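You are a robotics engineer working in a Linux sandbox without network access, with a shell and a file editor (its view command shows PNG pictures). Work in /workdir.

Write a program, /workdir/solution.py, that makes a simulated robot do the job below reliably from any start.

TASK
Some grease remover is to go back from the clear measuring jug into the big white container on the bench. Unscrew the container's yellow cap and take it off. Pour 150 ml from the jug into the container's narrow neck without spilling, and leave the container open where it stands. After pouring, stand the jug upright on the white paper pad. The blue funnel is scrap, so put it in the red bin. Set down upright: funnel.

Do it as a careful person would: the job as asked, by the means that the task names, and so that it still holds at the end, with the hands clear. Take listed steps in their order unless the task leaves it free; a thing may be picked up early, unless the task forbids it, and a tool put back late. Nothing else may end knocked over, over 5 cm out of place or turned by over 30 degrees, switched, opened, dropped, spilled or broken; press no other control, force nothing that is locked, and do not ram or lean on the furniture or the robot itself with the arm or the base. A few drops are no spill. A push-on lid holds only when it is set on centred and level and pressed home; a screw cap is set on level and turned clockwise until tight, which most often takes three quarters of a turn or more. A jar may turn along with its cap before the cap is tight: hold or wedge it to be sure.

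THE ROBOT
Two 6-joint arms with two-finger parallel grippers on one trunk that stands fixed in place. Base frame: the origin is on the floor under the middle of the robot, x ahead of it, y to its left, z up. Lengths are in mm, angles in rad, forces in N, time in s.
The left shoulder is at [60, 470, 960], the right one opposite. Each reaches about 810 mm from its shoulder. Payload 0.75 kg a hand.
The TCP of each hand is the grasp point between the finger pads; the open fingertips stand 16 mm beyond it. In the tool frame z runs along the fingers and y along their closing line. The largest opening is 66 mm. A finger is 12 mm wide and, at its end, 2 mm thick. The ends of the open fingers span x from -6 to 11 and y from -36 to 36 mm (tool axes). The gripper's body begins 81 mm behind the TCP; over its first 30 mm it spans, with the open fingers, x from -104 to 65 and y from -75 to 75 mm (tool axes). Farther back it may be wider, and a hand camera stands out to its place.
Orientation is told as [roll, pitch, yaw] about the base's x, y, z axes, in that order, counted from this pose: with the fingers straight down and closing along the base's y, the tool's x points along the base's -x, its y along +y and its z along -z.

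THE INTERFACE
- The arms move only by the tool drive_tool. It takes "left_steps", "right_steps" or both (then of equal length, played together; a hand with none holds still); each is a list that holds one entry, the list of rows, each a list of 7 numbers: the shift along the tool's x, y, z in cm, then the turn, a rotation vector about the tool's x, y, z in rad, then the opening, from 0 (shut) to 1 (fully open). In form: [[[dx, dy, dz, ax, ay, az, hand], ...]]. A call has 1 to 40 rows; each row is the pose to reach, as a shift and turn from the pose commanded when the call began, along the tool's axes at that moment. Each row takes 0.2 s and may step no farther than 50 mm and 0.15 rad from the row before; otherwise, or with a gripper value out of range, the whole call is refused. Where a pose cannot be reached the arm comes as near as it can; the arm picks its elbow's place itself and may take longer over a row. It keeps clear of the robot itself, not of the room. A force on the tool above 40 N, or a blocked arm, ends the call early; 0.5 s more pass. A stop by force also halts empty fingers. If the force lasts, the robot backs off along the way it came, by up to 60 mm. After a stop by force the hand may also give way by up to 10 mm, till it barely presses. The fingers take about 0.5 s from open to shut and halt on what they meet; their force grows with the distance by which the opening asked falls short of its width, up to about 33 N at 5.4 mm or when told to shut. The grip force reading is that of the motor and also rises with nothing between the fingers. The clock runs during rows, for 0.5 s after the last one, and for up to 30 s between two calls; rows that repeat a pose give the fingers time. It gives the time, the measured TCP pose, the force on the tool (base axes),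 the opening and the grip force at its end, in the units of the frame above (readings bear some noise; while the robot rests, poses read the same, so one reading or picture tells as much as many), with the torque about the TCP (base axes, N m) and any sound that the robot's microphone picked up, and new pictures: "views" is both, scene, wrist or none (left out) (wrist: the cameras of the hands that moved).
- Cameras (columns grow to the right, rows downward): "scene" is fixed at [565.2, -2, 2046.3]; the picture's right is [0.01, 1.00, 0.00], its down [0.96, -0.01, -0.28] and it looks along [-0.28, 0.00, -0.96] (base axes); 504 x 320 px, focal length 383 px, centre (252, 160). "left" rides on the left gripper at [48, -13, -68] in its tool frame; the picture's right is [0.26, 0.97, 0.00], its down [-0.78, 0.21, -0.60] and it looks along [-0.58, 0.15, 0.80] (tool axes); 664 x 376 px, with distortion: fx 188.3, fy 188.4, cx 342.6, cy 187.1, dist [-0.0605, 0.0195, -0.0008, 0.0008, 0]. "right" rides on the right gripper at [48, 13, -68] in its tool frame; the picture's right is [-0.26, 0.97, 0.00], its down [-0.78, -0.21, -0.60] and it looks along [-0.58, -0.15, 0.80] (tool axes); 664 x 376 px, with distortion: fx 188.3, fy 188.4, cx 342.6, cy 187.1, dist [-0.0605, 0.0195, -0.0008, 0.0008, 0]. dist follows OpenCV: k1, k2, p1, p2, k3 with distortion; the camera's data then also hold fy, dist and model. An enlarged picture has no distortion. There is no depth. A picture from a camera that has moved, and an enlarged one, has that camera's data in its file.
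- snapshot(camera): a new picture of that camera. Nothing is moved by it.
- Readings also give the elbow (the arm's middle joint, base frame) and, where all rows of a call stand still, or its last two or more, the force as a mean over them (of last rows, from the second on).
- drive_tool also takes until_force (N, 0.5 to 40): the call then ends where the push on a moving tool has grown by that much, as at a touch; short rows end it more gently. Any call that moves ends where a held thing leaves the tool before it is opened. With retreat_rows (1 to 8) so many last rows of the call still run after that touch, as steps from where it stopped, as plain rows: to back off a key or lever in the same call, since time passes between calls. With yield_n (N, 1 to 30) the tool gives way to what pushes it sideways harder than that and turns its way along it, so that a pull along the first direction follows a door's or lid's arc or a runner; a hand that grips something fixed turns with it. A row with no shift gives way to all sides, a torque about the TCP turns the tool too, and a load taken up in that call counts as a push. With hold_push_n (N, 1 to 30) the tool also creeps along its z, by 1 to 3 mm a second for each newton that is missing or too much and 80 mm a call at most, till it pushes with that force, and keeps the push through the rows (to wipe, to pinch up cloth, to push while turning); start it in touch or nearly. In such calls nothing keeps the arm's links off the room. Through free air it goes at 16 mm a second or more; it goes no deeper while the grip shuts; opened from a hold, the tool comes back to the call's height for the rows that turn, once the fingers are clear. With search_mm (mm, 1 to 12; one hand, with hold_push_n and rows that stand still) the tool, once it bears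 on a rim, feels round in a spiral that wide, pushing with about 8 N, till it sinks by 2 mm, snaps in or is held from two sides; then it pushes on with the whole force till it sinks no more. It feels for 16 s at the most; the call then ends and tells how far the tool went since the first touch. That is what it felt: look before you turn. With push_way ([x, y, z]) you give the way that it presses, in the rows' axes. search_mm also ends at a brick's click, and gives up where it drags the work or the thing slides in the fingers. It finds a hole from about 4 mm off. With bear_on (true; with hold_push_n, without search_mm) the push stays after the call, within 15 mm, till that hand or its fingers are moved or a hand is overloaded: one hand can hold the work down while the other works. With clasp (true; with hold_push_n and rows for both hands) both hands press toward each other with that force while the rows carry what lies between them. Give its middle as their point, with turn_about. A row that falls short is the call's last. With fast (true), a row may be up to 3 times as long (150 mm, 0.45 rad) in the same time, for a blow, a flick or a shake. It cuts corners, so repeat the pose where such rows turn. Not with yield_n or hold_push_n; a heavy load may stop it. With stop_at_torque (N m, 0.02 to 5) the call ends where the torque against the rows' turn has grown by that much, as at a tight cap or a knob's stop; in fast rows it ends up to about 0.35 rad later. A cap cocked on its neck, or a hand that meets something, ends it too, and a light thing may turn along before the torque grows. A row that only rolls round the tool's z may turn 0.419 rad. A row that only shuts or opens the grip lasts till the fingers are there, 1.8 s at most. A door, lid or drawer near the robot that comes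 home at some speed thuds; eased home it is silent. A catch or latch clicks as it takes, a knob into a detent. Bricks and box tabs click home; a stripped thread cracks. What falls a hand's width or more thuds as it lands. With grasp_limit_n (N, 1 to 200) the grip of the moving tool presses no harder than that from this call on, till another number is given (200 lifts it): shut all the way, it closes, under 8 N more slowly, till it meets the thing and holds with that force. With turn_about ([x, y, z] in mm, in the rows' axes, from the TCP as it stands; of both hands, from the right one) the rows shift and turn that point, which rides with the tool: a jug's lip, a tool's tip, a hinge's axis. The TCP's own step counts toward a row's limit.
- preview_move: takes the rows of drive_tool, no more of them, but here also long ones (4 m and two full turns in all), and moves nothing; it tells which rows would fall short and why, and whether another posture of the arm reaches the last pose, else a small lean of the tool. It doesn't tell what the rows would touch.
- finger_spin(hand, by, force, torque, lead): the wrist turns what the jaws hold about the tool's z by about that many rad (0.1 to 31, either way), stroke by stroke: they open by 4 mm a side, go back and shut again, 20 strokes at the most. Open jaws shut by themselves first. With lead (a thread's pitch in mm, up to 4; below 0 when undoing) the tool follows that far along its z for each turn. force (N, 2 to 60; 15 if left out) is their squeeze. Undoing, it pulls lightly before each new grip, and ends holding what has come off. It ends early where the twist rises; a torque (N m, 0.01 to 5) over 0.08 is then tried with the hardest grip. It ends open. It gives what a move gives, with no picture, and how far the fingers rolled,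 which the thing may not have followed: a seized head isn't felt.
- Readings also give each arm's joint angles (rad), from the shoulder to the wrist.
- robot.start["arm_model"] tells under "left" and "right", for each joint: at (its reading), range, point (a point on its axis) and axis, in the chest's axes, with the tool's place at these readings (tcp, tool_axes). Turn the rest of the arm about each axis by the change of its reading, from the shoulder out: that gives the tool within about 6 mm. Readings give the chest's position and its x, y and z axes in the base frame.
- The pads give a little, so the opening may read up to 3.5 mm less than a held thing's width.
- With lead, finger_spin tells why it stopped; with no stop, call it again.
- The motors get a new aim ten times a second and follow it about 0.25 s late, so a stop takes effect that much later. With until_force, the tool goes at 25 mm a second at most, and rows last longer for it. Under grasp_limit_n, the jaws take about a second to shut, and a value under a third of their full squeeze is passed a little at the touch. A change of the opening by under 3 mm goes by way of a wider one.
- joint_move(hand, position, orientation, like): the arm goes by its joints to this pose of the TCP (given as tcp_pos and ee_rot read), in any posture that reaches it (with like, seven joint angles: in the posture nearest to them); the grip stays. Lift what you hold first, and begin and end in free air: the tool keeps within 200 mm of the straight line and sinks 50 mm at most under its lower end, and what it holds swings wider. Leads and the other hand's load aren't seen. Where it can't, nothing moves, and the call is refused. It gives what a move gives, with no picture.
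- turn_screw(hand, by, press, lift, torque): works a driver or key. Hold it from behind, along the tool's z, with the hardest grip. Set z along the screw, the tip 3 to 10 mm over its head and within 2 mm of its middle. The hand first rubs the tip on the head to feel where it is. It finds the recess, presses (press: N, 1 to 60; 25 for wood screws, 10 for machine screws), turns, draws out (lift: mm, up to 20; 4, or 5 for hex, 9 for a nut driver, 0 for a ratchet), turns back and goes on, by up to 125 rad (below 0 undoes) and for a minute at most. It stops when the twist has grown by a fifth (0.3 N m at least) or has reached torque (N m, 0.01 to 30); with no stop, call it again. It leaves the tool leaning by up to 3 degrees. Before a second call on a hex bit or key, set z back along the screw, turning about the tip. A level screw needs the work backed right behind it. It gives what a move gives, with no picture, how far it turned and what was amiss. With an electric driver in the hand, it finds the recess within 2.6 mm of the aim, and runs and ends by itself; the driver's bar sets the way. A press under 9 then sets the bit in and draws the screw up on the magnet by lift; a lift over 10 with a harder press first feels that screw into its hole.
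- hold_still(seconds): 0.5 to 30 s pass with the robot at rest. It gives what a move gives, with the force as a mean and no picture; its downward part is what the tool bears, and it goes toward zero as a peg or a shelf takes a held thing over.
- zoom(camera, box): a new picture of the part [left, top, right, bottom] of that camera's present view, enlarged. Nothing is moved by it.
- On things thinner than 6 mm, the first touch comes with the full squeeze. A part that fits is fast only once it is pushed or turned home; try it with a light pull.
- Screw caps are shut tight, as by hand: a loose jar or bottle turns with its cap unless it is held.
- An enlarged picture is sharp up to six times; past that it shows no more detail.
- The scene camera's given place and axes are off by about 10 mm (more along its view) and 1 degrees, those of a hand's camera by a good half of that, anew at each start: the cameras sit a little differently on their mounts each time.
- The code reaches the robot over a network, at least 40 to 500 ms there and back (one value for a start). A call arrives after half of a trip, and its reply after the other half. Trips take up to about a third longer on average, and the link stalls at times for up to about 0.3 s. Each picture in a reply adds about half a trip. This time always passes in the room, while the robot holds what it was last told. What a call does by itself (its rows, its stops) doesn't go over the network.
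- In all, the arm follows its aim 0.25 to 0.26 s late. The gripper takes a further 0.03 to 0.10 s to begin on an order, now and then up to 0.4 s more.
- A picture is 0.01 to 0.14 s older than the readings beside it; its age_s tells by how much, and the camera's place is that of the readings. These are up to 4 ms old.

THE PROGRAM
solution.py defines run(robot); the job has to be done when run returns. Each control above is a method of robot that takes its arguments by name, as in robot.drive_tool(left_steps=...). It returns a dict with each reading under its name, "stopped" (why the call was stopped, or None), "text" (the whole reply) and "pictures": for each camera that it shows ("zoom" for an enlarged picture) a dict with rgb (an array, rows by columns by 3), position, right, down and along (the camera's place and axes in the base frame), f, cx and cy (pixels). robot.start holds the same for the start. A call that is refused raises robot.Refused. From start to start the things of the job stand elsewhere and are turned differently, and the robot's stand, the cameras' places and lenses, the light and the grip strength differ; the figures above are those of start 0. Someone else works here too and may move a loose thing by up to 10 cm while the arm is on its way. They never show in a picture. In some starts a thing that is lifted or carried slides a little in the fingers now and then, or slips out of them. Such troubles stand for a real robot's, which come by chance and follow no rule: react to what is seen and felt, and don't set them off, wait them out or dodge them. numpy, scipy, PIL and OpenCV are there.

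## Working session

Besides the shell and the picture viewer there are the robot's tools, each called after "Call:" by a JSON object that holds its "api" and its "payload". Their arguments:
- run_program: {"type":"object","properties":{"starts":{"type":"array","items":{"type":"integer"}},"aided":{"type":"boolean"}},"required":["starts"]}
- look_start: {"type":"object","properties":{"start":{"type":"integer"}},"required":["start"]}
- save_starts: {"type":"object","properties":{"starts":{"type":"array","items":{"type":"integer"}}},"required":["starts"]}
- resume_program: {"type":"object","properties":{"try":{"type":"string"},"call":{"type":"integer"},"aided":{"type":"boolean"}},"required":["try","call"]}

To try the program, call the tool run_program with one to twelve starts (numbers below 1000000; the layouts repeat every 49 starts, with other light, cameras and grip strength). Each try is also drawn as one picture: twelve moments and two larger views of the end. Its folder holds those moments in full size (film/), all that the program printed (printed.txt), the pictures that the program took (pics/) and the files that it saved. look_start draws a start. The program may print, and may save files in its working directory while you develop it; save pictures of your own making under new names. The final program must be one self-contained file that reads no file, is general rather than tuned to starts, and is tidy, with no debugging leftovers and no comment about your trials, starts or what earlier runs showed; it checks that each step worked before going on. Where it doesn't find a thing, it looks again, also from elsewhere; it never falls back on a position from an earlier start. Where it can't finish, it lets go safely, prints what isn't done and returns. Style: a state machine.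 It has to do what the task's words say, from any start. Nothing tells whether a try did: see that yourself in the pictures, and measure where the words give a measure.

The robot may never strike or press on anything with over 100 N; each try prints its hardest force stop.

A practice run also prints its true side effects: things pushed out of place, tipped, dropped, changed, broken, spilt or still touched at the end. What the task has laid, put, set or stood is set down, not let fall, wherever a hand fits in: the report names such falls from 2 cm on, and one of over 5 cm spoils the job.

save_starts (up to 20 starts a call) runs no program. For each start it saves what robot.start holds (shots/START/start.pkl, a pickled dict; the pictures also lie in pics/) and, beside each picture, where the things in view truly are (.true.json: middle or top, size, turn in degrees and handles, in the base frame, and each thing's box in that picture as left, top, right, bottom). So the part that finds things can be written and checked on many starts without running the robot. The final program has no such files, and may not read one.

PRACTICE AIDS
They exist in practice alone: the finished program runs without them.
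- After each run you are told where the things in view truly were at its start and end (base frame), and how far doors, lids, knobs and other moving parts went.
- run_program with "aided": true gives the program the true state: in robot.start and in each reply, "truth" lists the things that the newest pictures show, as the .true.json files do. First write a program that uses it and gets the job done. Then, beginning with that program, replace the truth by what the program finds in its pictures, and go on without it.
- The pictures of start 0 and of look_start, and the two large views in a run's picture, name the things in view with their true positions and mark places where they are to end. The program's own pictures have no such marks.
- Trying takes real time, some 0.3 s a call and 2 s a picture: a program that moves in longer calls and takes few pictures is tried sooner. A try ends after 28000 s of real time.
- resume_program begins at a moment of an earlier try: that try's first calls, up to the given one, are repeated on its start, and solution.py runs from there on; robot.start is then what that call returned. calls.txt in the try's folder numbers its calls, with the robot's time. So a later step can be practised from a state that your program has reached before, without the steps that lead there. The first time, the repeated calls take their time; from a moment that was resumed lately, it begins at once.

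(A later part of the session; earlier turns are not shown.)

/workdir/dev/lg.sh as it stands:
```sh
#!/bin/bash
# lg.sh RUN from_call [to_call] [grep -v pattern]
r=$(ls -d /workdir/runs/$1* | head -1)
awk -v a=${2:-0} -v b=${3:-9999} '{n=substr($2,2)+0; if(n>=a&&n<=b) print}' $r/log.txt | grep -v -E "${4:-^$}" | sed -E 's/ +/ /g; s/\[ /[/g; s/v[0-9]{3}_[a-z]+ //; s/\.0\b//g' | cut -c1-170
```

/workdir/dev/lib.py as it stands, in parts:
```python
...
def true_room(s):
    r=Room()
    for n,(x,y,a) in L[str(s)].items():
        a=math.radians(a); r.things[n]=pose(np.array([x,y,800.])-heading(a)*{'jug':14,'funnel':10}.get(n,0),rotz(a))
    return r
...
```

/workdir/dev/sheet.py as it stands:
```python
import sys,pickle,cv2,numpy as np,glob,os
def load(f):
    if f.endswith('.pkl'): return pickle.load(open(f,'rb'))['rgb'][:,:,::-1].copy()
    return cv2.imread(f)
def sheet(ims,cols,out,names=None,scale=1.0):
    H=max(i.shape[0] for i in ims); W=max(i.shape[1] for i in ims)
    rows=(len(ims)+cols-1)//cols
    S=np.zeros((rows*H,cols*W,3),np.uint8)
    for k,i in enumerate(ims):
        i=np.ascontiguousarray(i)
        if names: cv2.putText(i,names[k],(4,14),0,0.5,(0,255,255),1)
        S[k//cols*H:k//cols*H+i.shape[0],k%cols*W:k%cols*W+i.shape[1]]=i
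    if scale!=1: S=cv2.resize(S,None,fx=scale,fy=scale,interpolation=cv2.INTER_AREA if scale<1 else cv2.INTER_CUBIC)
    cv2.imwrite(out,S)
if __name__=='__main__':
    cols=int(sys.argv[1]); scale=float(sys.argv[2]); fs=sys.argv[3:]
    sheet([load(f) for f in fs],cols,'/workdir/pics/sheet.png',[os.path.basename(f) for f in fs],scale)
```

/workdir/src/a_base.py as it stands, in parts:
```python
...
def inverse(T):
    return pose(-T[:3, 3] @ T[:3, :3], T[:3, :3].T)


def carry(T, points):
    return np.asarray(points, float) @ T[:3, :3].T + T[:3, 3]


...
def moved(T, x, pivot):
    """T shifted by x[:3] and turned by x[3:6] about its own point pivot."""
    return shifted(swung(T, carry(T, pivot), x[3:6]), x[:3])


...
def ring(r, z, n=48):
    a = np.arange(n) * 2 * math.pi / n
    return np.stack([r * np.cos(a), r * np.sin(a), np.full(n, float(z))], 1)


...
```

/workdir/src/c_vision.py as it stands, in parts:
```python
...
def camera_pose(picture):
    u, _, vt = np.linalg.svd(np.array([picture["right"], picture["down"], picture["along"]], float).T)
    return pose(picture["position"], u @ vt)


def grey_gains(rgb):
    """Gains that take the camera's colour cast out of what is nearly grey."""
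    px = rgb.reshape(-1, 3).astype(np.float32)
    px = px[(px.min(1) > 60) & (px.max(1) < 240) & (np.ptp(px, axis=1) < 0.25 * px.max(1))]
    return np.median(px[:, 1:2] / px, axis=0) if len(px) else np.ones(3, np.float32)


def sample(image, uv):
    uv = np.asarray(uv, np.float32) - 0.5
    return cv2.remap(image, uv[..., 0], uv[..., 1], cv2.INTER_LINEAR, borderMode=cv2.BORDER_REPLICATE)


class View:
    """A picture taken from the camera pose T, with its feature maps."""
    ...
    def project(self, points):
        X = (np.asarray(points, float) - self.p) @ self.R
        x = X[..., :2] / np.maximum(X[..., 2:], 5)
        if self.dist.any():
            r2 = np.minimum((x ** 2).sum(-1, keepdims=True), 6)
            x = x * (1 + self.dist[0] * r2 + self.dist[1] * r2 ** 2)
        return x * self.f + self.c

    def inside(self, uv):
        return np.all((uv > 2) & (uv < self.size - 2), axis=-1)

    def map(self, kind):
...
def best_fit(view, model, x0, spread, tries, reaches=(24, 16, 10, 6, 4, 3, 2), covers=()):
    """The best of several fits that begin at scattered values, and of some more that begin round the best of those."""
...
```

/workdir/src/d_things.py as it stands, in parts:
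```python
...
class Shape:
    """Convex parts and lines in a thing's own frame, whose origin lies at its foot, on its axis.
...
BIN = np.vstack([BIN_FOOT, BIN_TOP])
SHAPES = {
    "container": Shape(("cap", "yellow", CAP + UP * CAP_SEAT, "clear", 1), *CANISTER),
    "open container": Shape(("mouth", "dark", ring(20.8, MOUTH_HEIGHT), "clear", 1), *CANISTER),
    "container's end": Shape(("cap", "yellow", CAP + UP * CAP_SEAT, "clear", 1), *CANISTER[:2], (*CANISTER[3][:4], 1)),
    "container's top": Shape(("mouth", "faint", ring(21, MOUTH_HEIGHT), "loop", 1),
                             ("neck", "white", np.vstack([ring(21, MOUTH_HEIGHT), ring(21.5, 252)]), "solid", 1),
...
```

View /workdir/pics/sheet.png

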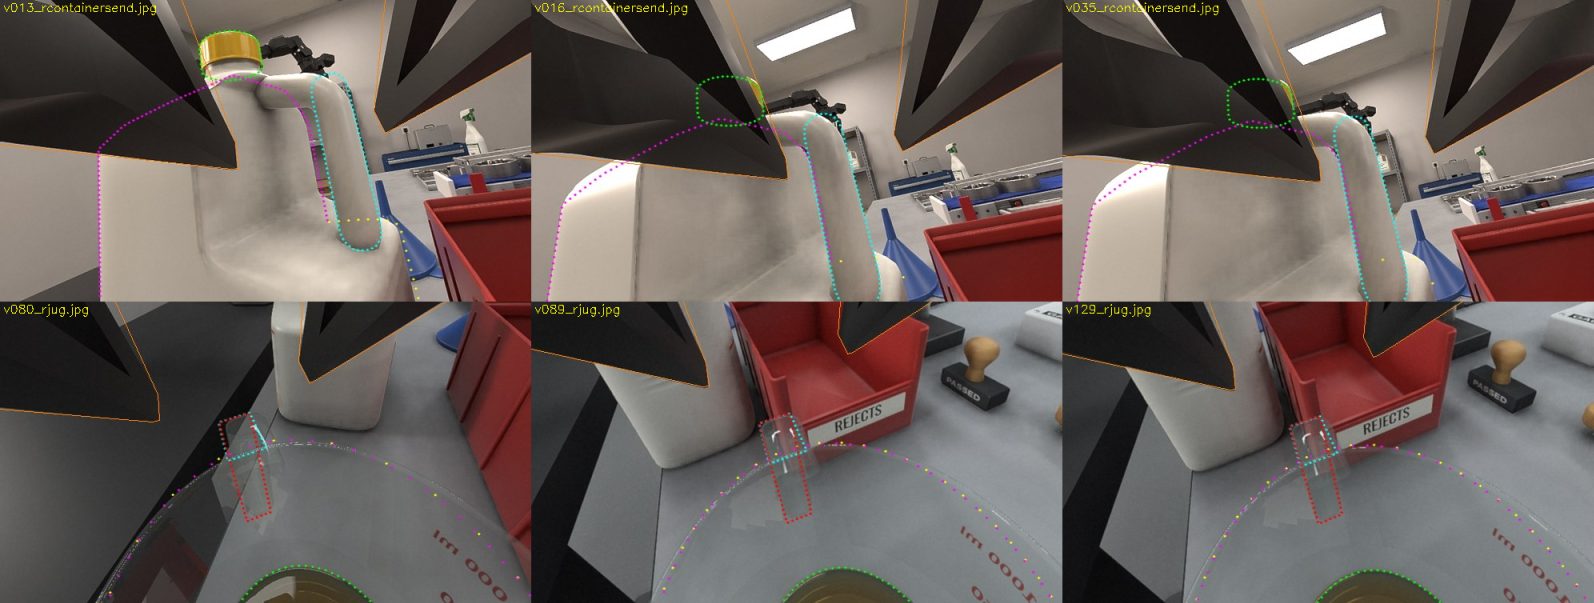

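```bash
cd /workdir; echo == 17; dev/lg.sh 035_start17 10 45 "mv |examine" | head -30;  dev/lg.sh 035_start17 0 9999 "mv " | awk '/STATE stand_jug/{f=1} f' | head -40; echo == 18; dev/lg.sh 035_start18 10 130 "examine scene (jug|pad|funnel|bin)" | head -90
```

```text
== 17
 6.5 #18 STATE choose cpu 18 real 61
 6.5 #18 STATE hold_container cpu 18 real 61
 6.5 #18 plan hold the container and turn its cap left 4.7
 34.9 #21 refine left container's end 0.27 d [-23.34 11.75 13.93] (272 95 813 y92 t5.8) container=[354, 50, 941] y90 t0
 34.9 #21 SETBACK the container is not where it was
 34.9 #21 STATE survey cpu 21 real 82
 45.5 #40 STATE choose cpu 46 real 164
 45.5 #40 STATE hold_container cpu 46 real 164
 45.5 #40 plan hold the container and turn its cap left 4.7
 82.8 #43 refine left container's end 0.58 d [49.63 -23.83 -2.52] (350 46 799 y93 t4.2) container=[354, 50, 941] y90 t0
 395.4 #264 STATE stand_jug cpu 111 real 1656
 395.4 #264 plan stand the jug on the pad right 0.3
 404.4 #268 examine scene pad (428 -417 800 y159 t0) -> 0.90 (428 -417 800 y159 t0) pad=[482, -442, 804] y159 t0
 404.4 #269 examine scene jug (428 -419 858 y-130 t0.5) -> 0.24 (427 -415 858 y-133 t0.5) jug=[424, -427, 931] y-130 t0
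 404.4 #270 examine scene jug (463 -419 858 y-130 t0.5) -> 0.21 (514 -402 858 y-133 t0.5) jug=[424, -427, 930] y-130 t0
 404.4 #271 examine scene jug (438 -385 858 y-130 t0.5) -> 0.28 (419 -362 858 y-126 t0.5) jug=[424, -427, 930] y-130 t0
 404.4 #272 examine scene jug (399 -398 858 y-130 t0.5) -> 0.39 (384 -396 858 y-128 t0.5) jug=[424, -427, 930] y-130 t0
 404.4 #273 examine scene jug (399 -439 858 y-130 t0.5) -> 0.24 (390 -422 858 y-119 t0.5) jug=[423, -427, 930] y-130 t0
 404.4 #274 examine scene jug (438 -452 858 y-130 t0.5) -> 0.30 (430 -459 858 y-134 t0.5) jug=[423, -427, 930] y-130 t1
 404.4 #274 SETBACK the jug does not show over the pad
 404.4 #274 STATE survey cpu 120 real 1699
 404.4 #274 plan hold the load aside right 1
 416.6 #277 examine scene open container (316 74 800 y90 t0) -> 0.56 (316 74 800 y89 t0) container=[357, 49, 941] y90 t0
 416.6 #278 examine scene open container (316 72 800 y0 t0) -> 0.59 (316 74 800 y89 t0) container=[357, 49, 941] y90 t0
 416.6 #279 examine scene open container (540 36 800 y0 t0) -> 0.34 (548 39 800 y-22 t0) container=[357, 49, 941] y90 t0
 416.6 #280 examine scene open container (196 56 800 y0 t0) -> 0.27 (198 53 800 y-11 t0) container=[357, 49, 941] y90 t0
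 416.6 #281 examine scene open container (412 -40 800 y0 t0) -> 0.23 (422 -34 800 y104 t0) container=[357, 49, 941] y90 t0
 416.6 #282 examine scene pad (428 -417 800 y159 t0) -> 1.00 (428 -417 800 y159 t0) pad=[482, -442, 804] y159 t0
 416.6 #283 examine scene funnel (307 269 800 y-91 t0) -> 0.88 (307 269 800 y-91 t0) funnel=[352, 228, 862] y-91 t0
 416.6 #284 examine scene bin (466 34 800 y-1 t0) -> 0.50 (466 34 800 y-1 t0) bin=[509, 10, 804] y0 tNone
 416.6 #285 examine scene bin (468 32 800 y0 t0) -> 0.50 (466 34 800 y-1 t0) bin=[509, 10, 804] y0 tNone
 416.6 #287 examine scene bin (472 104 800 y0 t0) -> 0.49 (466 34 800 y-1 t0) bin=[509, 10, 804] y0 tNone
 416.6 #289 examine scene bin (464 -40 800 y0 t0) -> 0.50 (466 34 800 y-1 t0) bin=[509, 10, 804] y0 tNone
 416.6 #290 examine scene bin (528 -8 800 y0 t0) -> 0.14 (530 28 800 y-2 t0) bin=[509, 10, 804] y0 tNone
 416.6 #291 examine scene cap (388 -222 800 y1 t0) -> 0.97 (389 -222 800 y2 t0) lid=[439, -247, 811] y68 t0
 416.6 #291 STATE choose cpu 135 real 1760
 416.6 #291 STATE stand_jug cpu 135 real 1760
 416.6 #291 plan stand the jug on the pad right 0.3
 438.9 #294 examine scene pad (428 -417 800 y159 t0) -> 0.90 (429 -417 800 y159 t0) pad=[482, -442, 804] y159 t0
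 438.9 #295 examine scene jug (428 -418 858 y-130 t0.3) -> 0.24 (436 -435 858 y-130 t0.3) jug=[424, -427, 930] y-129 t1
 438.9 #296 examine scene jug (463 -418 858 y-130 t0.3) -> 0.22 (475 -402 858 y-137 t0.3) jug=[424, -427, 930] y-129 t1
 438.9 #297 examine scene jug (439 -385 858 y-130 t0.3) -> 0.28 (417 -364 858 y-125 t0.3) jug=[424, -427, 930] y-129 t1
 438.9 #298 examine scene jug (400 -398 858 y-130 t0.3) -> 0.39 (382 -395 858 y-128 t0.3) jug=[424, -427, 930] y-129 t1
 438.9 #299 examine scene jug (400 -439 858 y-130 t0.3) -> 0.27 (417 -453 858 y-130 t0.3) jug=[423, -428, 929] y-129 t1
 438.9 #300 examine scene jug (439 -452 858 y-130 t0.3) -> 0.30 (422 -460 858 y-129 t0.3) jug=[423, -428, 929] y-129 t1
 438.9 #300 SETBACK the jug does not show over the pad
 438.9 #300 STATE survey cpu 143 real 1793
 438.9 #300 plan hold the load aside right 1
 450.7 #303 examine scene open container (316 74 800 y89 t0) -> 0.59 (316 74 800 y89 t0) container=[357, 49, 941] y90 t0
 450.7 #304 examine scene open container (316 72 800 y0 t0) -> 0.61 (316 74 800 y89 t0) container=[357, 49, 941] y90 t0
== 18
 6.5 #10 STATE choose cpu 8 real 29
 6.5 #10 STATE hold_container cpu 8 real 29
 6.5 #10 plan hold the container and turn its cap left 4.1
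 24.1 #12 mv left [347. 211. 1020.] err [0.6 -0.6 -3.2] 0.4deg w 52.9 F [1.9, -0.8, 4.1] bend 1.83
 24.1 #13 refine left container's end 0.29 d [-2.44 34.12 -14.91] (299 88 786 y72 t0.7) container=[318, 40, 941] y74 t0
 24.1 #13 SETBACK the container is not where it was
 24.1 #13 STATE survey cpu 10 real 45
 35.1 #15 mv left [249. 628. 1158.] err [0.5 -0.3 3. ] 0.9deg w 52.9 F [2.5, 0.6, -7.1] bend 1.50
 35.1 #17 examine scene open container (303 56 800 y74 t0) -> 0.44 (302 57 800 y76 t0) container=[318, 40, 941] y74 t0
 35.1 #18 examine scene open container (548 40 800 y0 t0) -> 0.32 (544 34 800 y-70 t0) container=[318, 40, 941] y74 t0
 35.1 #19 examine scene open container (488 172 800 y0 t0) -> 0.31 (486 163 800 y12 t0) container=[318, 40, 941] y74 t0
 35.1 #20 examine scene open container (168 164 800 y0 t0) -> 0.24 (166 160 800 y-8 t0) container=[318, 40, 941] y74 t0
 35.1 #21 examine scene open container (448 -184 800 y0 t0) -> 0.32 (446 -179 800 y-108 t0) container=[318, 40, 941] y74 t0
 35.1 #22 examine scene container (303 56 800 y74 t0) -> 0.73 (303 56 800 y74 t0) container=[318, 40, 941] y74 t0
 35.1 #26 STATE choose cpu 24 real 103
 35.1 #26 STATE hold_container cpu 24 real 103
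 35.1 #26 plan hold the container and turn its cap left 4.1
 61 #28 mv left [346. 211. 1020.] err [-0.8 -0.2 -3.1] 0.6deg w 52.9 F [0.2, -0.7, 3.9] bend 1.83
 61 #29 refine left container's end 0.62 d [31.82 -17.04 -1.05] (336 36 800 y76 t0.8) container=[318, 40, 941] y74 t0
 64.7 #30 mv left [373. 181. 1015.] err [0.6 -0.1 -0.2] 0.3deg w 52.9 F [-11.4, 3.9, 0.8] bend 1.72
 65.7 #31 mv left [367. 155. 1006.] err [1.3 0.9 0.2] 0.4deg w 52.9 F [2.8, 0.5, 5.2] bend 1.73
 65.7 #32 refine left container's end 0.63 d [-3.56 -1.75 0.92] (331 39 799 y76 t0.7) container=[318, 40, 941] y74 t0
 67.7 #33 mv left [362. 155. 1007.] err [-0.9 -0.4 -1.5] 0.2deg w 52.9 F [0.6, -0.2, 4.1] bend 1.73
 68.9 #34 mv left [352. 111. 994.] err [1.1 -0.4 2. ] 0.2deg w 52.9 F [-10.7, 6.6, 1] bend 1.71
 70.4 #35 grip left [352. 110. 995.] err [0.7 -1.7 2.5] 0.2deg w 22.1 F [-4, 4.1, 3.2] bend 1.71
 70.4 #37 examine scene cap (333 36 1064 y0 t0) -> 1.00 (306 56 1064 y-3 t0) lid=[320, 40, 1075] y72 t0
 70.4 #37 align [22.66 -16.17 0. ]
 70.4 #37 STATE unscrew_cap cpu 29 real 144
 70.4 #37 plan turn the cap right 3
 79.3 #39 mv right [275. 7. 1125.] err [-0.5 3.2 -5.4] 0.6deg w 65.9 F [-3.5, -14.6, -3.9] bend 1.23
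 79.3 #40 refine right cap 0.84 d [-13.79 -3.54 -9.34] (311 37 1055 y0 t6.7) lid=[320, 40, 1075] y72 t0
 81.4 #41 mv right [288. 17. 1096.] err [1.3 -1.2 -0.2] 0.3deg w 65.9 F [-1.4, 1.3, 6.1] bend 1.28
 81.4 #42 examine scene cap (312 36 1064 y0 t0) -> 1.00 (329 39 1064 y-2 t0) lid=[320, 40, 1075] y72 t0
 81.4 #42 align [15.16 -17.62 0. ]
 81.4 #43 refine right cap 0.94 d [4.7 -1.67 0.96] (316 35 1056 y0 t6.3) lid=[320, 40, 1075] y72 t0
 83.5 #44 mv right [317. 34. 1071.] err [-0.2 -0.3 -1.1] 0.5deg w 65.9 F [-5.6, -15.6, -3.6] bend 1.23
 85 #45 grip right [318. 34. 1071.] err [0.9 -0.5 -0.7] 0.5deg w 46.2 F [-6.4, -16.7, -0.2] bend 1.23
 89.3 #46 mv right [325. 34. 1091.] err [8. -0.7 18.5] 3.3deg w 46.2 F [-4.2, -6.7, 5.3] bend 1.22
 90.7 #47 grip right [321. 36. 1078.] err [4.2 1.2 6.1] 1.3deg w 65.9 F [-0.6, -2.4, 4.1] bend 1.22
 90.7 #48 refine right cap 0.09 d [-0.78 1.09 3.18] (316 35 1059 y-0 t4.4) lid=[324, 37, 1076] y125 t0
 90.7 #48 SETBACK the cap is not where it was
 90.7 #48 STATE survey cpu 30 real 195
 92.6 #49 grip left [352. 108. 994.] err [0.4 -3.3 2.1] 0.4deg w 45.4 F [-3, 1.7, 2.2] bend 1.71
 94.1 #50 mv left [367. 171. 1011.] err [-0. 4. -5.5] 1.0deg w 45.4 F [12.7, -5.9, -4.6] bend 1.73
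 103.3 #52 mv left [247. 625. 1159.] err [-1.1 -3.5 4.2] 1.7deg w 45.4 F [2.7, 0.8, -8] bend 1.51
 104.8 #53 mv right [318. -13. 1105.] err [-1.6 2. -13.9] 1.9deg w 65.9 F [11.4, 14.9, 2.8] bend 1.30
 111.2 #54 mv right [245. -626. 1158.] err [-3.1 2.7 3.7] 0.8deg w 65.9 F [8.3, -6.4, 7.4] bend 1.51
 111.2 #56 examine scene open container (318 38 800 y74 t0) -> 0.46 (323 30 800 y73 t0) container=[323, 30, 941] y73 t0
 111.2 #57 examine scene open container (556 20 800 y0 t0) -> 0.31 (563 16 800 y-180 t0) container=[323, 30, 941] y73 t0
 111.2 #58 examine scene open container (536 272 800 y0 t0) -> 0.32 (532 268 800 y67 t0) container=[323, 30, 941] y73 t0
 111.2 #59 examine scene open container (180 144 800 y0 t0) -> 0.26 (194 148 800 y-95 t0) container=[323, 30, 941] y73 t0
 111.2 #60 examine scene open container (500 152 800 y0 t0) -> 0.29 (502 152 800 y3 t0) container=[323, 30, 941] y73 t0
 111.2 #61 examine scene container (318 38 800 y74 t0) -> 0.64 (324 29 800 y73 t0) container=[323, 30, 941] y73 t0
 111.2 #65 STATE choose cpu 44 real 271
 111.2 #65 STATE hold_container cpu 44 real 271
 111.2 #65 plan hold the container and turn its cap left 3.7
 136.9 #67 mv left [364. 182. 1014.] err [-5.8 -1.9 -8.8] 2.6deg w 53.3 F [-2.4, 1, 3.1] bend 1.70
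 136.9 #68 refine left container's end 0.58 d [14.27 -0.87 0.1 ] (338 29 800 y74 t0.4) container=[323, 30, 941] y73 t0
 140.1 #69 mv left [379. 169. 1019.] err [1. -0.2 0.6] 0.3deg w 53.3 F [-11.5, 4.7, 0.8] bend 1.66
 141.3 #70 mv left [372. 142. 1009.] err [1.1 -0.5 0.7] 0.9deg w 53.3 F [-1.8, 1.1, 3.8] bend 1.67
 141.3 #71 refine left container's end 0.61 d [-0.83 -1.46 1.03] (337 27 801 y75 t0.4) container=[323, 30, 941] y73 t0
 143.5 #72 mv left [357. 101. 993.] err [-1.5 0.3 -0.3] 0.4deg w 53.3 F [-10.7, 6.6, 1.5] bend 1.67
 144.9 #73 grip left [357. 99. 993.] err [-1.4 -1.1 -0.5] 0.5deg w 21.8 F [-13.3, 7.1, 0.3] bend 1.66
 144.9 #74 examine scene cap (339 26 1064 y0 t0) -> 1.00 (326 28 1064 y1 t0) lid=[325, 30, 1076] y121 t0
 144.9 #74 align [19.12 -18.35 0. ]
 144.9 #74 STATE unscrew_cap cpu 47 real 301
 144.9 #74 plan turn the cap right 3
 153.2 #76 mv right [267. 7. 1127.] err [-4.5 4.7 -3.2] 0.7deg w 65.9 F [-2.5, -16.2, -5.8] bend 1.14
 153.2 #77 refine right cap 0.87 d [-9.56 -2.63 -13.51] (317 26 1051 y0 t5) lid=[325, 30, 1076] y120 t0
 155.4 #78 mv right [292. 11. 1091.] err [2.7 -1.9 -0.8] 0.2deg w 65.9 F [-0.9, 1.5, 5.8] bend 1.22
 156.2 #79 mv right [291. 12. 1087.] err [0.5 -0.7 -3.5] 0.7deg w 65.9 F [-1.9, -4.5, 3.2] bend 1.22
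 157.2 #80 mv right [293. 15. 1089.] err [0.1 0.7 -0.1] 0.2deg w 65.9 F [-0.9, -0.9, 4] bend 1.22
 157.2 #81 examine scene cap (318 25 1064 y0 t0) -> 1.00 (330 27 1064 y1 t0) lid=[325, 30, 1076] y120 t0
 157.2 #81 align [16.23 -18.83 0. ]
 157.2 #82 refine right cap 0.92 d [4.19 -2.08 1.55] (321 24 1052 y0 t5.8) lid=[325, 30, 1076] y120 t0
 159.3 #83 mv right [320. 26. 1072.] err [-1.7 2.3 4.4] 0.8deg w 65.9 F [-5.1, -15.8, -3.7] bend 1.18
 160.1 #84 mv right [321. 21. 1070.] err [0.9 -1.4 -0.1] 0.5deg w 65.9 F [-4.8, -15.6, -5.5] bend 1.17
 162.1 #85 grip right [320. 21. 1069.] err [-0. -1. -1.3] 0.8deg w 46.6 F [-3.4, -10.6, 0] bend 1.17
 167.3 #86 mv right [328. 23. 1094.] err [6.2 -0.1 24.7] 3.4deg w 46.2 F [-1.9, -1.1, 8.9] bend 1.16
 168.8 #87 grip right [325. 23. 1082.] err [2.6 0. 12.7] 1.5deg w 65.9 F [3.3, 2.5, 9] bend 1.17
 168.8 #88 refine right cap 0.14 d [8.09 4.38 18.86] (331 28 1071 y-0 t3) lid=[326, 28, 1077] y-161 t0
 168.8 #88 SETBACK the cap is not where it was
 168.8 #88 STATE survey cpu 49 real 347
 170.7 #89 grip left [358. 98. 993.] err [-0.5 -2.6 -0.6] 0.6deg w 45.6 F [2.4, -0.9, 1.8] bend 1.65
 172.2 #90 mv left [373. 161. 1011.] err [-0.8 4.4 -3.7] 1.5deg w 45.6 F [12.8, -6.1, -3.7] bend 1.68
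 181.5 #92 mv left [247. 625. 1159.] err [-1. -3.1 4. ] 1.3deg w 45.6 F [2.5, -1.2, -8.3] bend 1.50
 183 #93 mv right [330. -25. 1098.] err [-2.6 3.1 -23.4] 3.2deg w 65.9 F [12, 13, 3] bend 1.22
 189.4 #94 mv right [244. -625. 1159.] err [-4. 3.3 4.8] 1.4deg w 65.9 F [8.3, -6.1, 7] bend 1.51
 189.4 #96 examine scene open container (325 28 800 y73 t0) -> 0.48 (327 22 800 y71 t0) container=[326, 23, 941] y70 t0
 189.4 #97 examine scene open container (556 20 800 y0 t0) -> 0.33 (565 14 800 y-179 t0) container=[326, 23, 941] y70 t0
```

```bash
cd /workdir; ls shots | head -50 | tr '\n' ' '; ls shots/17 shots/17/pics; python3 dev/sheet.py 2 1.6 shots/17/pics/*scene.png shots/18/pics/*scene.png shots/3/pics/*scene.png shots/26/pics/*scene.png
```

```text
0 1 10 11 12 13 14 15 16 17 18 19 2 20 21 22 23 24 25 26 27 28 29 3 30 31 32 33 34 35 36 37 38 4 5 6 7 8 9 shots/17:
pics
start.pkl

shots/17/pics:
000_left.json
000_left.png
000_left.true.json
000_right.json
000_right.png
000_right.true.json
000_scene.json
000_scene.png
000_scene.true.json
```

View /workdir/pics/sheet.png

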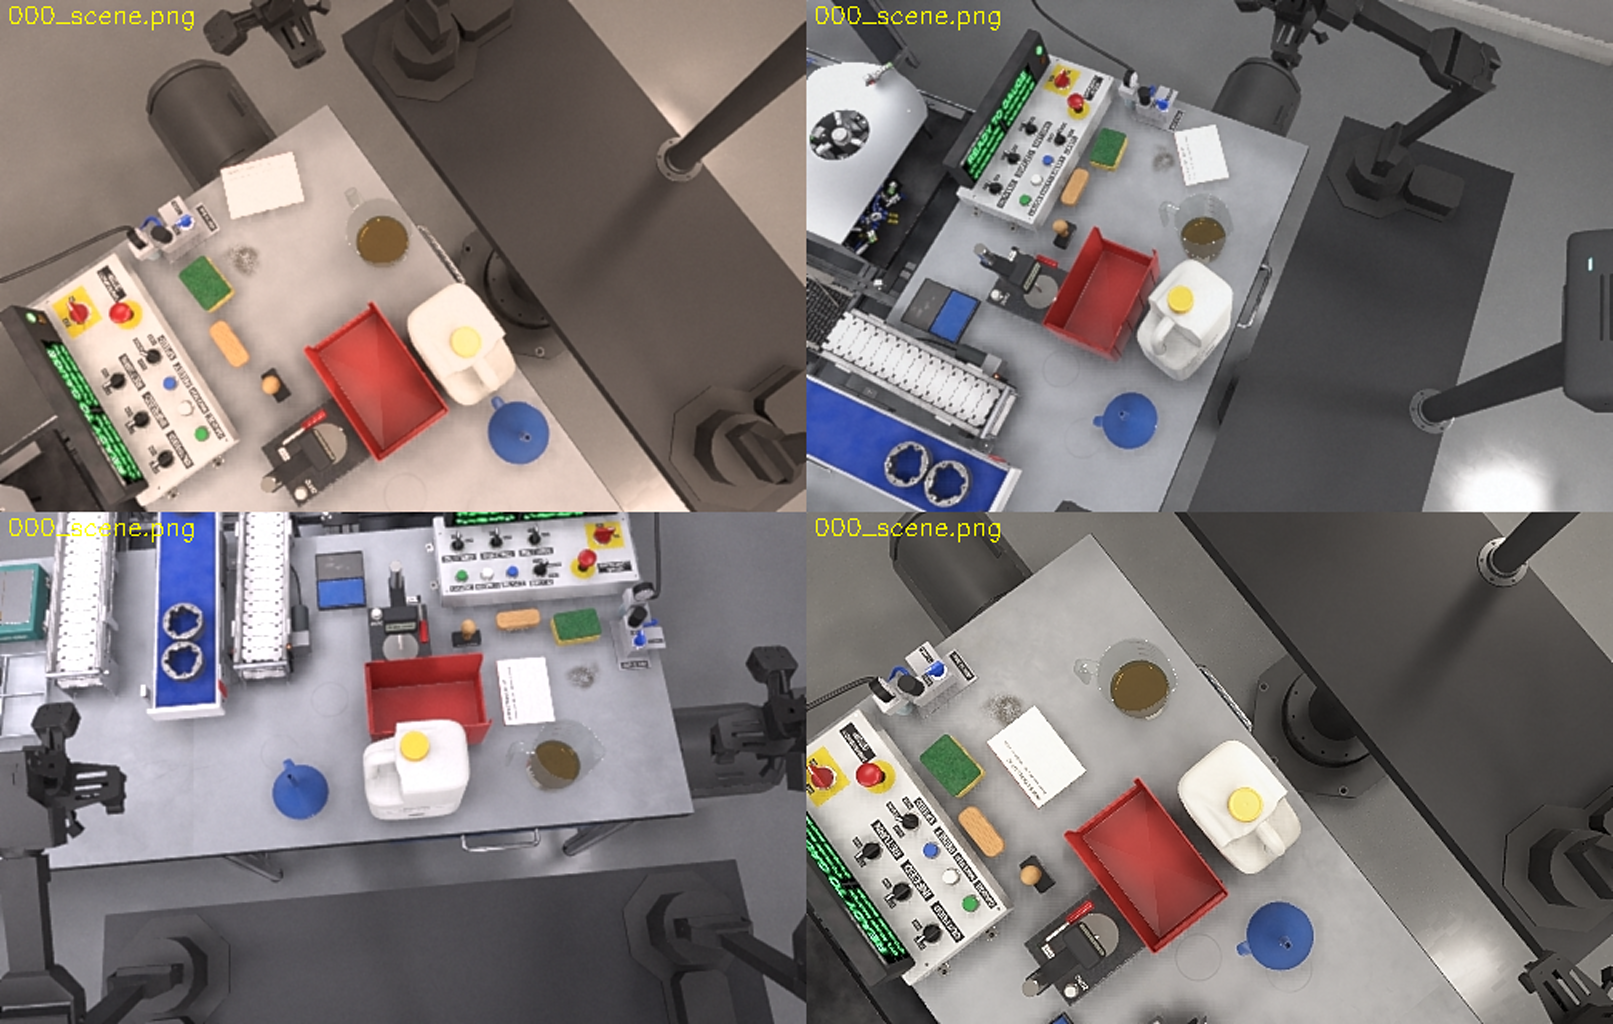

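```bash
cd /workdir; cat > dev/tstand.py <<'E'
exec(open('/workdir/dev/lib.py').read())
from scipy.optimize import least_squares
def load(s):
    st=pickle.load(open(f'/workdir/shots/{s}/start.pkl','rb')); pic=st['pictures']['scene']
    tr=json.load(open(f'/workdir/shots/{s}/pics/000_scene.true.json'))
    return pic,tr
if __name__=='__main__':
    pic,tr=load(17); print(tr); print({k:v for k,v in pic.items() if k!='rgb'})
    for s in range(0,39):
        pic,tr=load(s); print(s,np.round(pic['position']),np.round(pic['along'],2),np.round(pic['right'],2),pic['f'],pic['rgb'].shape)
E
python3 dev/tstand.py | cut -c1-1800; ls dev
```

```text
{'time_s': 0.0, 'things': [{'name': 'grease remover container', 'centre': [354.0, 50.0, 941.0], 'size': [185.0, 128.0, 283.0], 'yaw': 90.0, 'tilt': 0, 'foot_top_z': [800.0, 1083.0], 'handles': [[354.0, 127.0, 982.0]], 'box': [255, 177, 322, 253]}, {'name': 'measuring jug', 'centre': [354.0, -215.0, 872.0], 'size': [173.0, 120.0, 145.0], 'yaw': -90.0, 'tilt': 0, 'foot_top_z': [800.0, 945.0], 'handles': [[354.0, -295.0, 880.0]], 'box': [215, 117, 258, 169]}, {'name': 'inspection pad', 'centre': [482.0, -442.0, 804.0], 'size': [148.0, 105.0, 9.0], 'yaw': 159.0, 'tilt': 0, 'foot_top_z': [800.0, 809.0], 'box': [138, 95, 190, 137]}, {'name': 'funnel', 'centre': [352.0, 228.0, 862.0], 'size': [135.0, 115.0, 125.0], 'yaw': -91.0, 'tilt': 0, 'foot_top_z': [800.0, 925.0], 'box': [305, 248, 344, 290]}, {'name': 'reject bin', 'top': [509.0, 10.0, 804.0], 'size': [136.0, 221.0], 'yaw': 0.0}, {'name': 'lid', 'centre': [354.0, 50.0, 1075.0], 'size': [48.0, 48.0, 22.0], 'yaw': 90.0, 'tilt': 0, 'foot_top_z': [1064.0, 1086.0], 'box': [282, 204, 301, 224]}, {'name': 'steel ring', 'centre': [657.0, 490.0, 893.0], 'size': [80.0, 80.0, 26.0], 'yaw': -20.0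, 'tilt': 0, 'foot_top_z': [880.0, 906.0]}]}
{'position': array([ 433.5,   71.9, 2171.8]), 'right': array([-0.8091,  0.5876,  0.    ]), 'down': array([ 0.5777,  0.7955, -0.183 ]), 'along': array([-0.1075, -0.1481, -0.9831]), 'f': 439.6, 'cx': 252.0, 'cy': 160.0, 'age_s': 0.048}
0 [ 565.   -2. 2046.] [-0.28  0.   -0.96] [0.01 1.   0.  ] 382.9 (320, 504, 3)
1 [ 385.  151. 2047.] [-0.12 -0.15 -0.98] [-0.78  0.62  0.  ] 439.6 (320, 504, 3)
2 [ 217.  143. 2084.] [ 0.02 -0.13 -0.99] [-0.99 -0.13  0.  ] 339.4 (320, 504, 3)
3 [  78.   23. 2008.] [ 0.29 -0.02 -0.96] [-0.08 -1.    0.  ] 384.1 (320, 504, 3)
4 [ 413. -136. 2007.] [-0.14  0.19 -0.97] [0.8 0.6 0. ] 382.5 (320, 504, 3)
5 [ 430. -401. 2057.] [-0.07  0.28 -0.96] [0.97 0.24 0.  ] 334.2 (320, 504, 3)
6 [ 397.  -61. 2189.] [-0.1  -0.08 -0.99] [-0.62  0.78  0.  ] 439.6 (320, 504, 3)
7 [ 235.  -60. 2172.] [ 0.02 -0.03 -1.  ] [ 0.   -1.    0.03] 439.6 (320, 504, 3)
8 [  50.  106. 2118.] [ 0.26 -0.09 -0.96] [-0.34 -0.94  0.  ] 439.6 (320, 504, 3)
9 [ 363.    2. 2162.] [-0.07 -0.05 -1.  ] [-0.58  0.81  0.  ] 439.6 (320, 504, 3)
10 [ 219.  183. 2073.] [ 0.07 -0.19 -0.98] [-0.94 -0.34  0.  ] 373.5 (320, 504, 3)
11 [ 353.   97. 2036.] [-0.07 -0.11 -0.99] [-0.83  0.56  0.  ] 359.5 (320, 504, 3)
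12 [ 488. -172. 2050.] [-0.11  0.15 -0.98] [0.8 0.6 0. ] 357.9 (320, 504, 3)
13 [ 216.  135. 2150.] [ 0.01 -0.15 -0.99] [-1.   -0.08  0.  ] 366.3 (320, 504, 3)
14 [-101. -143. 2077.] [ 0.37  0.11 -0.92] [ 0.28 -0.96  0.  ] 439.6 (320, 504, 3)
15 [ 507.  165. 2058.] [-0.08 -0.12 -0.99] [-0.83  0.56  0.  ] 426.1 (320, 504, 3)
16 [ 189.  320. 2114.] [ 0.07 -0.35 -0.93] [-0.98 -0.19  0.  ] 419.3 (320, 504, 3)
17 [ 434.   72. 2172.] [-0.11 -0.15 -0.98] [-0.81  0.59  0.  ] 439.6 (320, 504, 3)
18 [ 141.  302. 2102.] [ 0.14 -0.31 -0.94] [-0.92 -0.4   0.  ] 384.7 (320, 504, 3)
19 [ 168.   86. 2008.] [ 0.15 -0.05 -0.99] [-0.32 -0.95  0.  ] 420.9 (320, 504, 3)
20 [ -95.   93. 2082.] [ 0.36 -0.07 -0.93] [-0.2  -0.98  0.  ] 439.6 (320, 504, 3)
21 [  21.   -9. 2060.] [ 0.26  0.01 -0.97] [ 0.03 -1.    0.  ] 410.7 (320, 504, 3)
22 [ 398.  -46. 2172.] [-0.13 -0.01 -0.99] [-0.07  1.    0.  ] 439.6 (320, 504, 3)
23 [ 191.  150. 2133.] [ 0.08 -0.16 -0.98] [-0.89 -0.46  0.  ] 335.4 (320, 504, 3)
24 [ 181.  261. 2001.] [ 0.05 -0.24 -0.97] [-0.98 -0.19  0.  ] 378.3 (320, 504, 3)
25 [ 204.  261. 2068.] [ 0.08 -0.25 -0.97] [-0.95 -0.3   0.  ] 363.0 (320, 504, 3)
26 [ 516.   78. 2060.] [-0.07 -0.09 -0.99] [-0.79  0.62  0.  ] 439.6 (320, 504, 3)
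27 [ -68. -158. 2136.] [ 0.32  0.11 -0.94] [ 0.32 -0.95  0.  ] 439.6 (320, 504, 3)
28 [ 181.  348. 2001.] [ 0.07 -0.35 -0.94] [-0.98 -0.19  0.  ] 406.9 (320, 504, 3)
29 [ 366. -163. 2148.] [-0.05  0.08 -1.  ] [0.86 0.51 0.  ] 354.6 (320, 504, 3)
30 [ 249.  269. 2067.] [ 0.05 -0.24 -0.97] [-0.98 -0.21  0.  ] 346.1 (320, 504, 3)
31 [  40. -109. 2130.] [ 0.23  0.08 -0.97] [ 0.33 -0.94  0.  ] 439.6 (320, 504, 3)
32 [ 186. -204. 2086.] [ 0.13  0.13 -0.98] [ 0.72 -0.69  0.  ] 439.6 (320, 504, 3)
33 [ 192.  238. 2014.] [ 0.02 -0.2  -0.98] [-0.99 -0.11  0.  ] 406.6 (320, 504, 3)
34 [ 431.  130. 2146.] [-0.07 -0.13 -0.99] [-0.87  0.48  0.  ] 401.8 (320, 504, 3)
35 [ 564.  -86. 2063.] [-0.28 -0.05 -0.96] [-0.17  0.99  0.  ] 439.6 (320, 504, 3)
36 [ 178.  173. 2097.] [ 0.18 -0.18 -0.97] [-0.71 -0.71  0.  ] 439.6 (320, 504, 3)
37 [ 507. -318. 2021.] [-0.12  0.26 -0.96] [0.91 0.41 0.  ] 343.0 (320, 504, 3)
38 [ 540. -113. 2190.] [-0.15  0.08 -0.99] [0.49 0.87 0.  ] 334.6 (320, 504, 3)
S.json
X.pkl
X3.pkl
an.py
base.py
base_old.py
build.sh
cand.py
colors.py
e1.py
e10.py
e11.py
e12.py
e13.py
e14.py
e15.py
e2.py
e3.py
e4.py
e5.py
e6.py
e7.py
e8.py
e9.py
ed.py
fr.py
fr2.py
harness.py
jc3.py
jug.py
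jugcal.py
jugcal2.py
jugshape.py
lay.py
layouts.json
lg.sh
lib.py
mk.sh
off.py
pourlib.py
pourstat.py
sh.sh
sheet.py
t1.py
tc.py
tcal.py
tcon.py
tf.py
tf2.py
tf3.py
tg.py
things.py
tj.py
tn.py
tp.py
tplan.py
track.py
tstand.py
ttop.py
tv.py
tv2.py
vis0.py
vision.py
xlib.py
xv.py
```

```bash
cd /workdir; cat > dev/tstand.py <<'E'
exec(open('/workdir/dev/lib.py').read())
from multiprocessing import Pool
def load(s):
    st=pickle.load(open(f'/workdir/shots/{s}/start.pkl','rb')); return st['pictures']['scene']
def truecam(s):
    pic=load(s); C=camera_pose(pic); v=View(pic,C,grey_gains(pic['rgb'])); r=true_room(s)
    names=['container','pad','funnel','bin']
    parts=[(n+p[0],p[1],carry(r.things[n],p[2]),'clear' if p[3]=='solid' else p[3],p[4]) for n in names for p in SHAPES[n].parts if (n,p[0]) in(('container','cap'),('pad','sheet'),('funnel','cone'))]
    parts.append(('bin','red',carry(r.things['bin'],BIN),'clear',.3))
    parts.append(('jug','edge',carry(r.things['jug'],ring(50.3,37)),'loop',.5))
    sh=Shape(*parts)
    model=(lambda x: carry(moved(np.eye(4),x,C[:3,3]),sh.points),sh.curves,sh.weights)
    sc,x=best_fit(v,model,np.zeros(6),[8,8,12,.018,.018,.018],40,(16,10,6,4,3,2))
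    M=moved(np.eye(4),x,C[:3,3]); return sc,inverse(M)@C, carry(M,[400,-50,800])-[400,-50,800],x
if __name__=='__main__':
    R=Pool(8).map(truecam,range(39)); pickle.dump(R,open('/workdir/dev/truecam.pkl','wb'))
    for s,(sc,C,d,x) in enumerate(R): print(s,'%.2f'%sc,d.round(0),x[:3].round(0),np.degrees(x[3:]).round(1))
    y,x=np.meshgrid(np.arange(800.,-800,-1),np.arange(300.,-400,-1)); acc=0;n=0; ims=[]
    for s,(sc,C,d,_) in enumerate(R):
        pic=load(s); v=View(pic,C,grey_gains(pic['rgb'])); uv=v.project(np.stack([x,y,x*0+830],-1)); m=v.inside(uv)[...,None]
        im=np.log(sample(v.image,uv)+10)*m; acc=acc+im; n=n+m
        ims.append(np.clip((im-3.2)*130,0,255).astype(np.uint8)[...,::-1]); cv2.imwrite(f'/workdir/pics/st{s:02d}.png',ims[-1])
    cv2.imwrite('/workdir/pics/stavg.png',np.clip((acc/np.maximum(n,1)-3.5)*170,0,255).astype(np.uint8)[...,::-1])
E
nproc; time python3 dev/tstand.py
```

```text
2
0 0.92 [-20.   7.   7.] [ 0. -2.  5.] [0.5 1.  0.7]
1 0.91 [14. 11. 12.] [ 8. 11. 12.] [-0.  -0.1  1. ]
2 0.93 [ 19. -26.  17.] [ 5. -7. 12.] [-0.9 -0.6  0.4]
3 0.94 [ 27. -22.  -0.] [  5. -11.  -7.] [-0.6 -1.   0.4]
4 0.93 [  7. -16. -11.] [  5.   3. -10.] [-0.9 -0.  -0.5]
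5 0.96 [16. -3.  6.] [9. 1. 7.] [-0.2 -0.1 -1. ]
6 0.94 [-1.  8.  4.] [ 5. -7.  4.] [0.6 0.2 0.2]
7 0.89 [16. 10.  7.] [-2.  3.  5.] [ 0.4 -0.7 -0.9]
8 0.93 [ -3. -15.  10.] [ 5. -7. 11.] [-0.4  0.4  0.1]
9 0.93 [-6. 28.  2.] [5. 2. 3.] [ 1.1  0.5 -0.4]
10 0.93 [ -5. -15.   5.] [-4. -0.  3.] [-0.6 -0.1 -0.7]
11 0.93 [ 22. -11.  20.] [ 7.  4. 17.] [-0.7 -0.8 -0.6]
12 0.93 [-1. 31.  1.] [ 8.  3. -3.] [1.3 0.3 0.7]
13 0.96 [-18.   0.   8.] [ 5.  4. 10.] [-0.2  1.   0.4]
14 0.94 [-13.   3. -14.] [ 3. -5. -8.] [0.3 0.7 0.1]
15 0.91 [21. -3. -6.] [-2.  3. -5.] [-0.2 -0.9  0.8]
16 0.90 [-7. 13. -6.] [ 9. -3.  0.] [ 0.7  0.6 -0.3]
17 0.92 [-48.  28.  14.] [-0. 10. 13.] [ 0.7  1.9 -0.8]
18 0.95 [-12.  14. -22.] [  1.  -4. -14.] [0.6 0.9 1. ]
19 0.95 [-13.  -4.  16.] [ 2.  2. 18.] [-0.1  0.6 -0.9]
20 0.94 [-14.  -2.  16.] [-14.   3.  15.] [-0.4  0.   0.5]
21 0.95 [-4. -0. 13.] [ 3. -3. 15.] [ 0.3  0.3 -0.7]
22 0.92 [ 3. 14. 21.] [ 6. -4. 21.] [0.8 0.1 0.2]
23 0.96 [ -1. -16.  11.] [-6.  1.  8.] [-0.8 -0.2  0.4]
24 0.88 [ 4. 19. -7.] [ 1. -1. -3.] [ 1.  -0.2 -0.4]
25 0.95 [-11.  -0.  -1.] [-5.  2. -1.] [-0.   0.2 -0.3]
26 0.93 [ 7.  7. 30.] [ 6.  5. 30.] [ 0.1 -0.1 -0.3]
27 0.88 [-20.  19.  -4.] [-1. -0.  0.] [0.5 0.7 0.9]
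28 0.91 [-11. -29. -11.] [  3. -12. -15.] [-0.7  0.6 -0.4]
29 0.96 [-23.  23.  16.] [-2. 13. 15.] [ 0.4  0.9 -0.3]
30 0.93 [ -1. -12.  22.] [ 4.  0. 20.] [-0.6  0.3  0.3]
31 0.93 [10.  6.  9.] [7. 7. 8.] [-0.2 -0.1  0.6]
32 0.94 [-7.  1.  7.] [1. 8. 9.] [-0.4  0.3  0.5]
33 0.94 [-22. -10.  23.] [-5.  1. 24.] [-0.4  0.7 -0.3]
34 0.94 [16. -3. -0.] [ 7. 17. -3.] [-0.9 -0.3  0.2]
35 0.92 [-23.  -3.  24.] [ -1. -15.  21.] [ 0.5  1.  -0.3]
36 0.93 [ -0. -25.   8.] [ 6. -9.  7.] [-0.8  0.4  0.7]
37 0.97 [-5. 14.  8.] [1. 0. 4.] [ 0.6  0.4 -0.5]
38 0.96 [  6. -27.  -1.] [  9. -13.  -1.] [-0.6  0.1 -0.3]
real	0m24.534s
user	0m42.704s
sys	0m0.574s
```

View /workdir/pics/stavg.png

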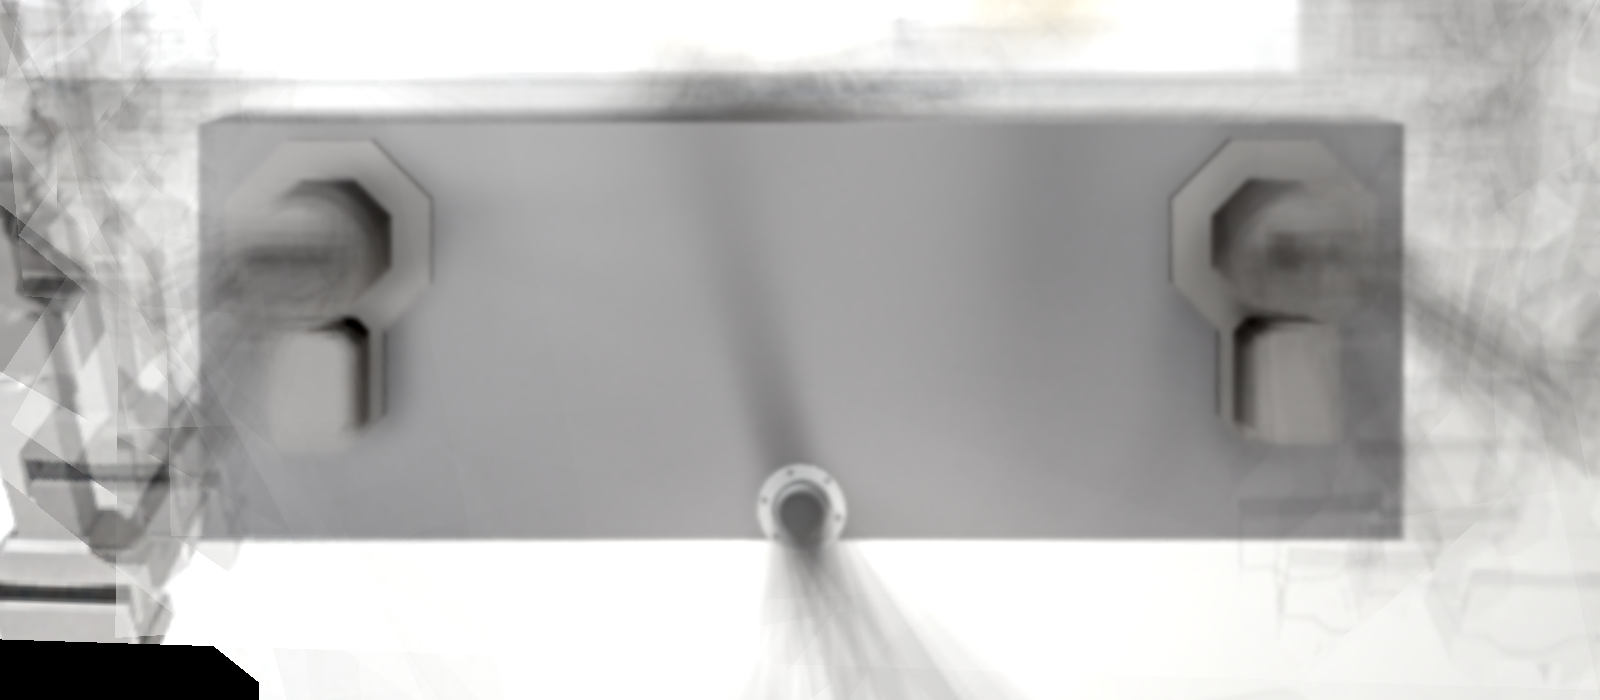

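```bash
cd /workdir; cat > dev/tstand2.py <<'E'
exec(open('/workdir/dev/lib.py').read())
R=pickle.load(open('/workdir/dev/truecam.pkl','rb'))
pics=[pickle.load(open(f'/workdir/shots/{s}/start.pkl','rb'))['pictures']['scene'] for s in range(39)]
V=[View(p,r[1],grey_gains(p['rgb'])) for p,r in zip(pics,R)]
y,x=np.meshgrid(np.arange(660.,-660,-1),np.arange(230.,-290,-1)); outs=[]
for z in (805,815,825,835,845,855):
    acc=0;n=0
    for v in V:
        uv=v.project(np.stack([x,y,x*0+z],-1)); m=v.inside(uv); acc=acc+np.log(sample(v.image,uv).mean(-1)+10)*m; n=n+m
    a=acc/np.maximum(n,1)
    def pk(prof,co):
        g=np.abs(np.gradient(prof)); i=g.argmax(); return '%.0f(%.3f)'%(co[i],g[i])
    X=x[:,0];Y=y[0]
    def px(x0,x1,y0,y1): i=(X>x0)&(X<x1); return pk(a[i][:,(Y>y0)&(Y<y1)].mean(1),X[i])
    def py(x0,x1,y0,y1): j=(Y>y0)&(Y<y1); return pk(a[(X>x0)&(X<x1)][:,j].mean(0),Y[j])
    print(z,'front',px(165,200,250,550),px(165,200,-550,-250),'back',px(-260,-220,-400,-100),px(-260,-220,100,400),'L',py(100,160,580,630),'R',py(-150,160,-630,-580),'oct',px(150,168,440,500),px(150,168,-500,-440),py(30,90,355,385),py(30,90,-385,-355),'flange',px(-175,-150,-8,8),py(-215,-200,35,60),py(-215,-200,-60,-35))
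    if z==825: cv2.imwrite('/workdir/pics/stavg.png',cv2.resize(np.clip((a[:330,940:]-3.8)*300,0,255).astype(np.uint8),None,fx=3,fy=3))
E
python3 dev/tstand2.py
```

```text
805 front 182(0.067) 180(0.053) back -250(0.062) -251(0.064) L 614(0.044) R -615(0.040) oct 151(0.012) 153(0.009) 373(0.010) -384(0.017) flange -172(0.032) 38(0.022) -48(0.017)
815 front 183(0.051) 180(0.044) back -246(0.078) -246(0.083) L 610(0.051) R -610(0.051) oct 154(0.016) 156(0.012) 370(0.015) -379(0.021) flange -169(0.045) 40(0.026) -46(0.033)
825 front 185(0.044) 185(0.030) back -242(0.090) -242(0.099) L 605(0.056) R -605(0.061) oct 157(0.021) 159(0.015) 367(0.023) -374(0.030) flange -166(0.062) 42(0.036) -45(0.058)
835 front 187(0.040) 187(0.029) back -238(0.092) -238(0.096) L 600(0.054) R -600(0.066) oct 160(0.027) 161(0.019) 369(0.030) -370(0.041) flange -162(0.073) 43(0.055) -45(0.067)
845 front 188(0.037) 176(0.034) back -234(0.085) -233(0.082) L 595(0.049) R -595(0.054) oct 162(0.027) 163(0.020) 366(0.028) -367(0.038) flange -174(0.076) 43(0.049) -45(0.046)
855 front 190(0.034) 176(0.034) back -230(0.074) -230(0.067) L 591(0.041) R -590(0.040) oct 164(0.020) 164(0.016) 364(0.017) -363(0.024) flange -156(0.050) 42(0.036) -43(0.031)
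```

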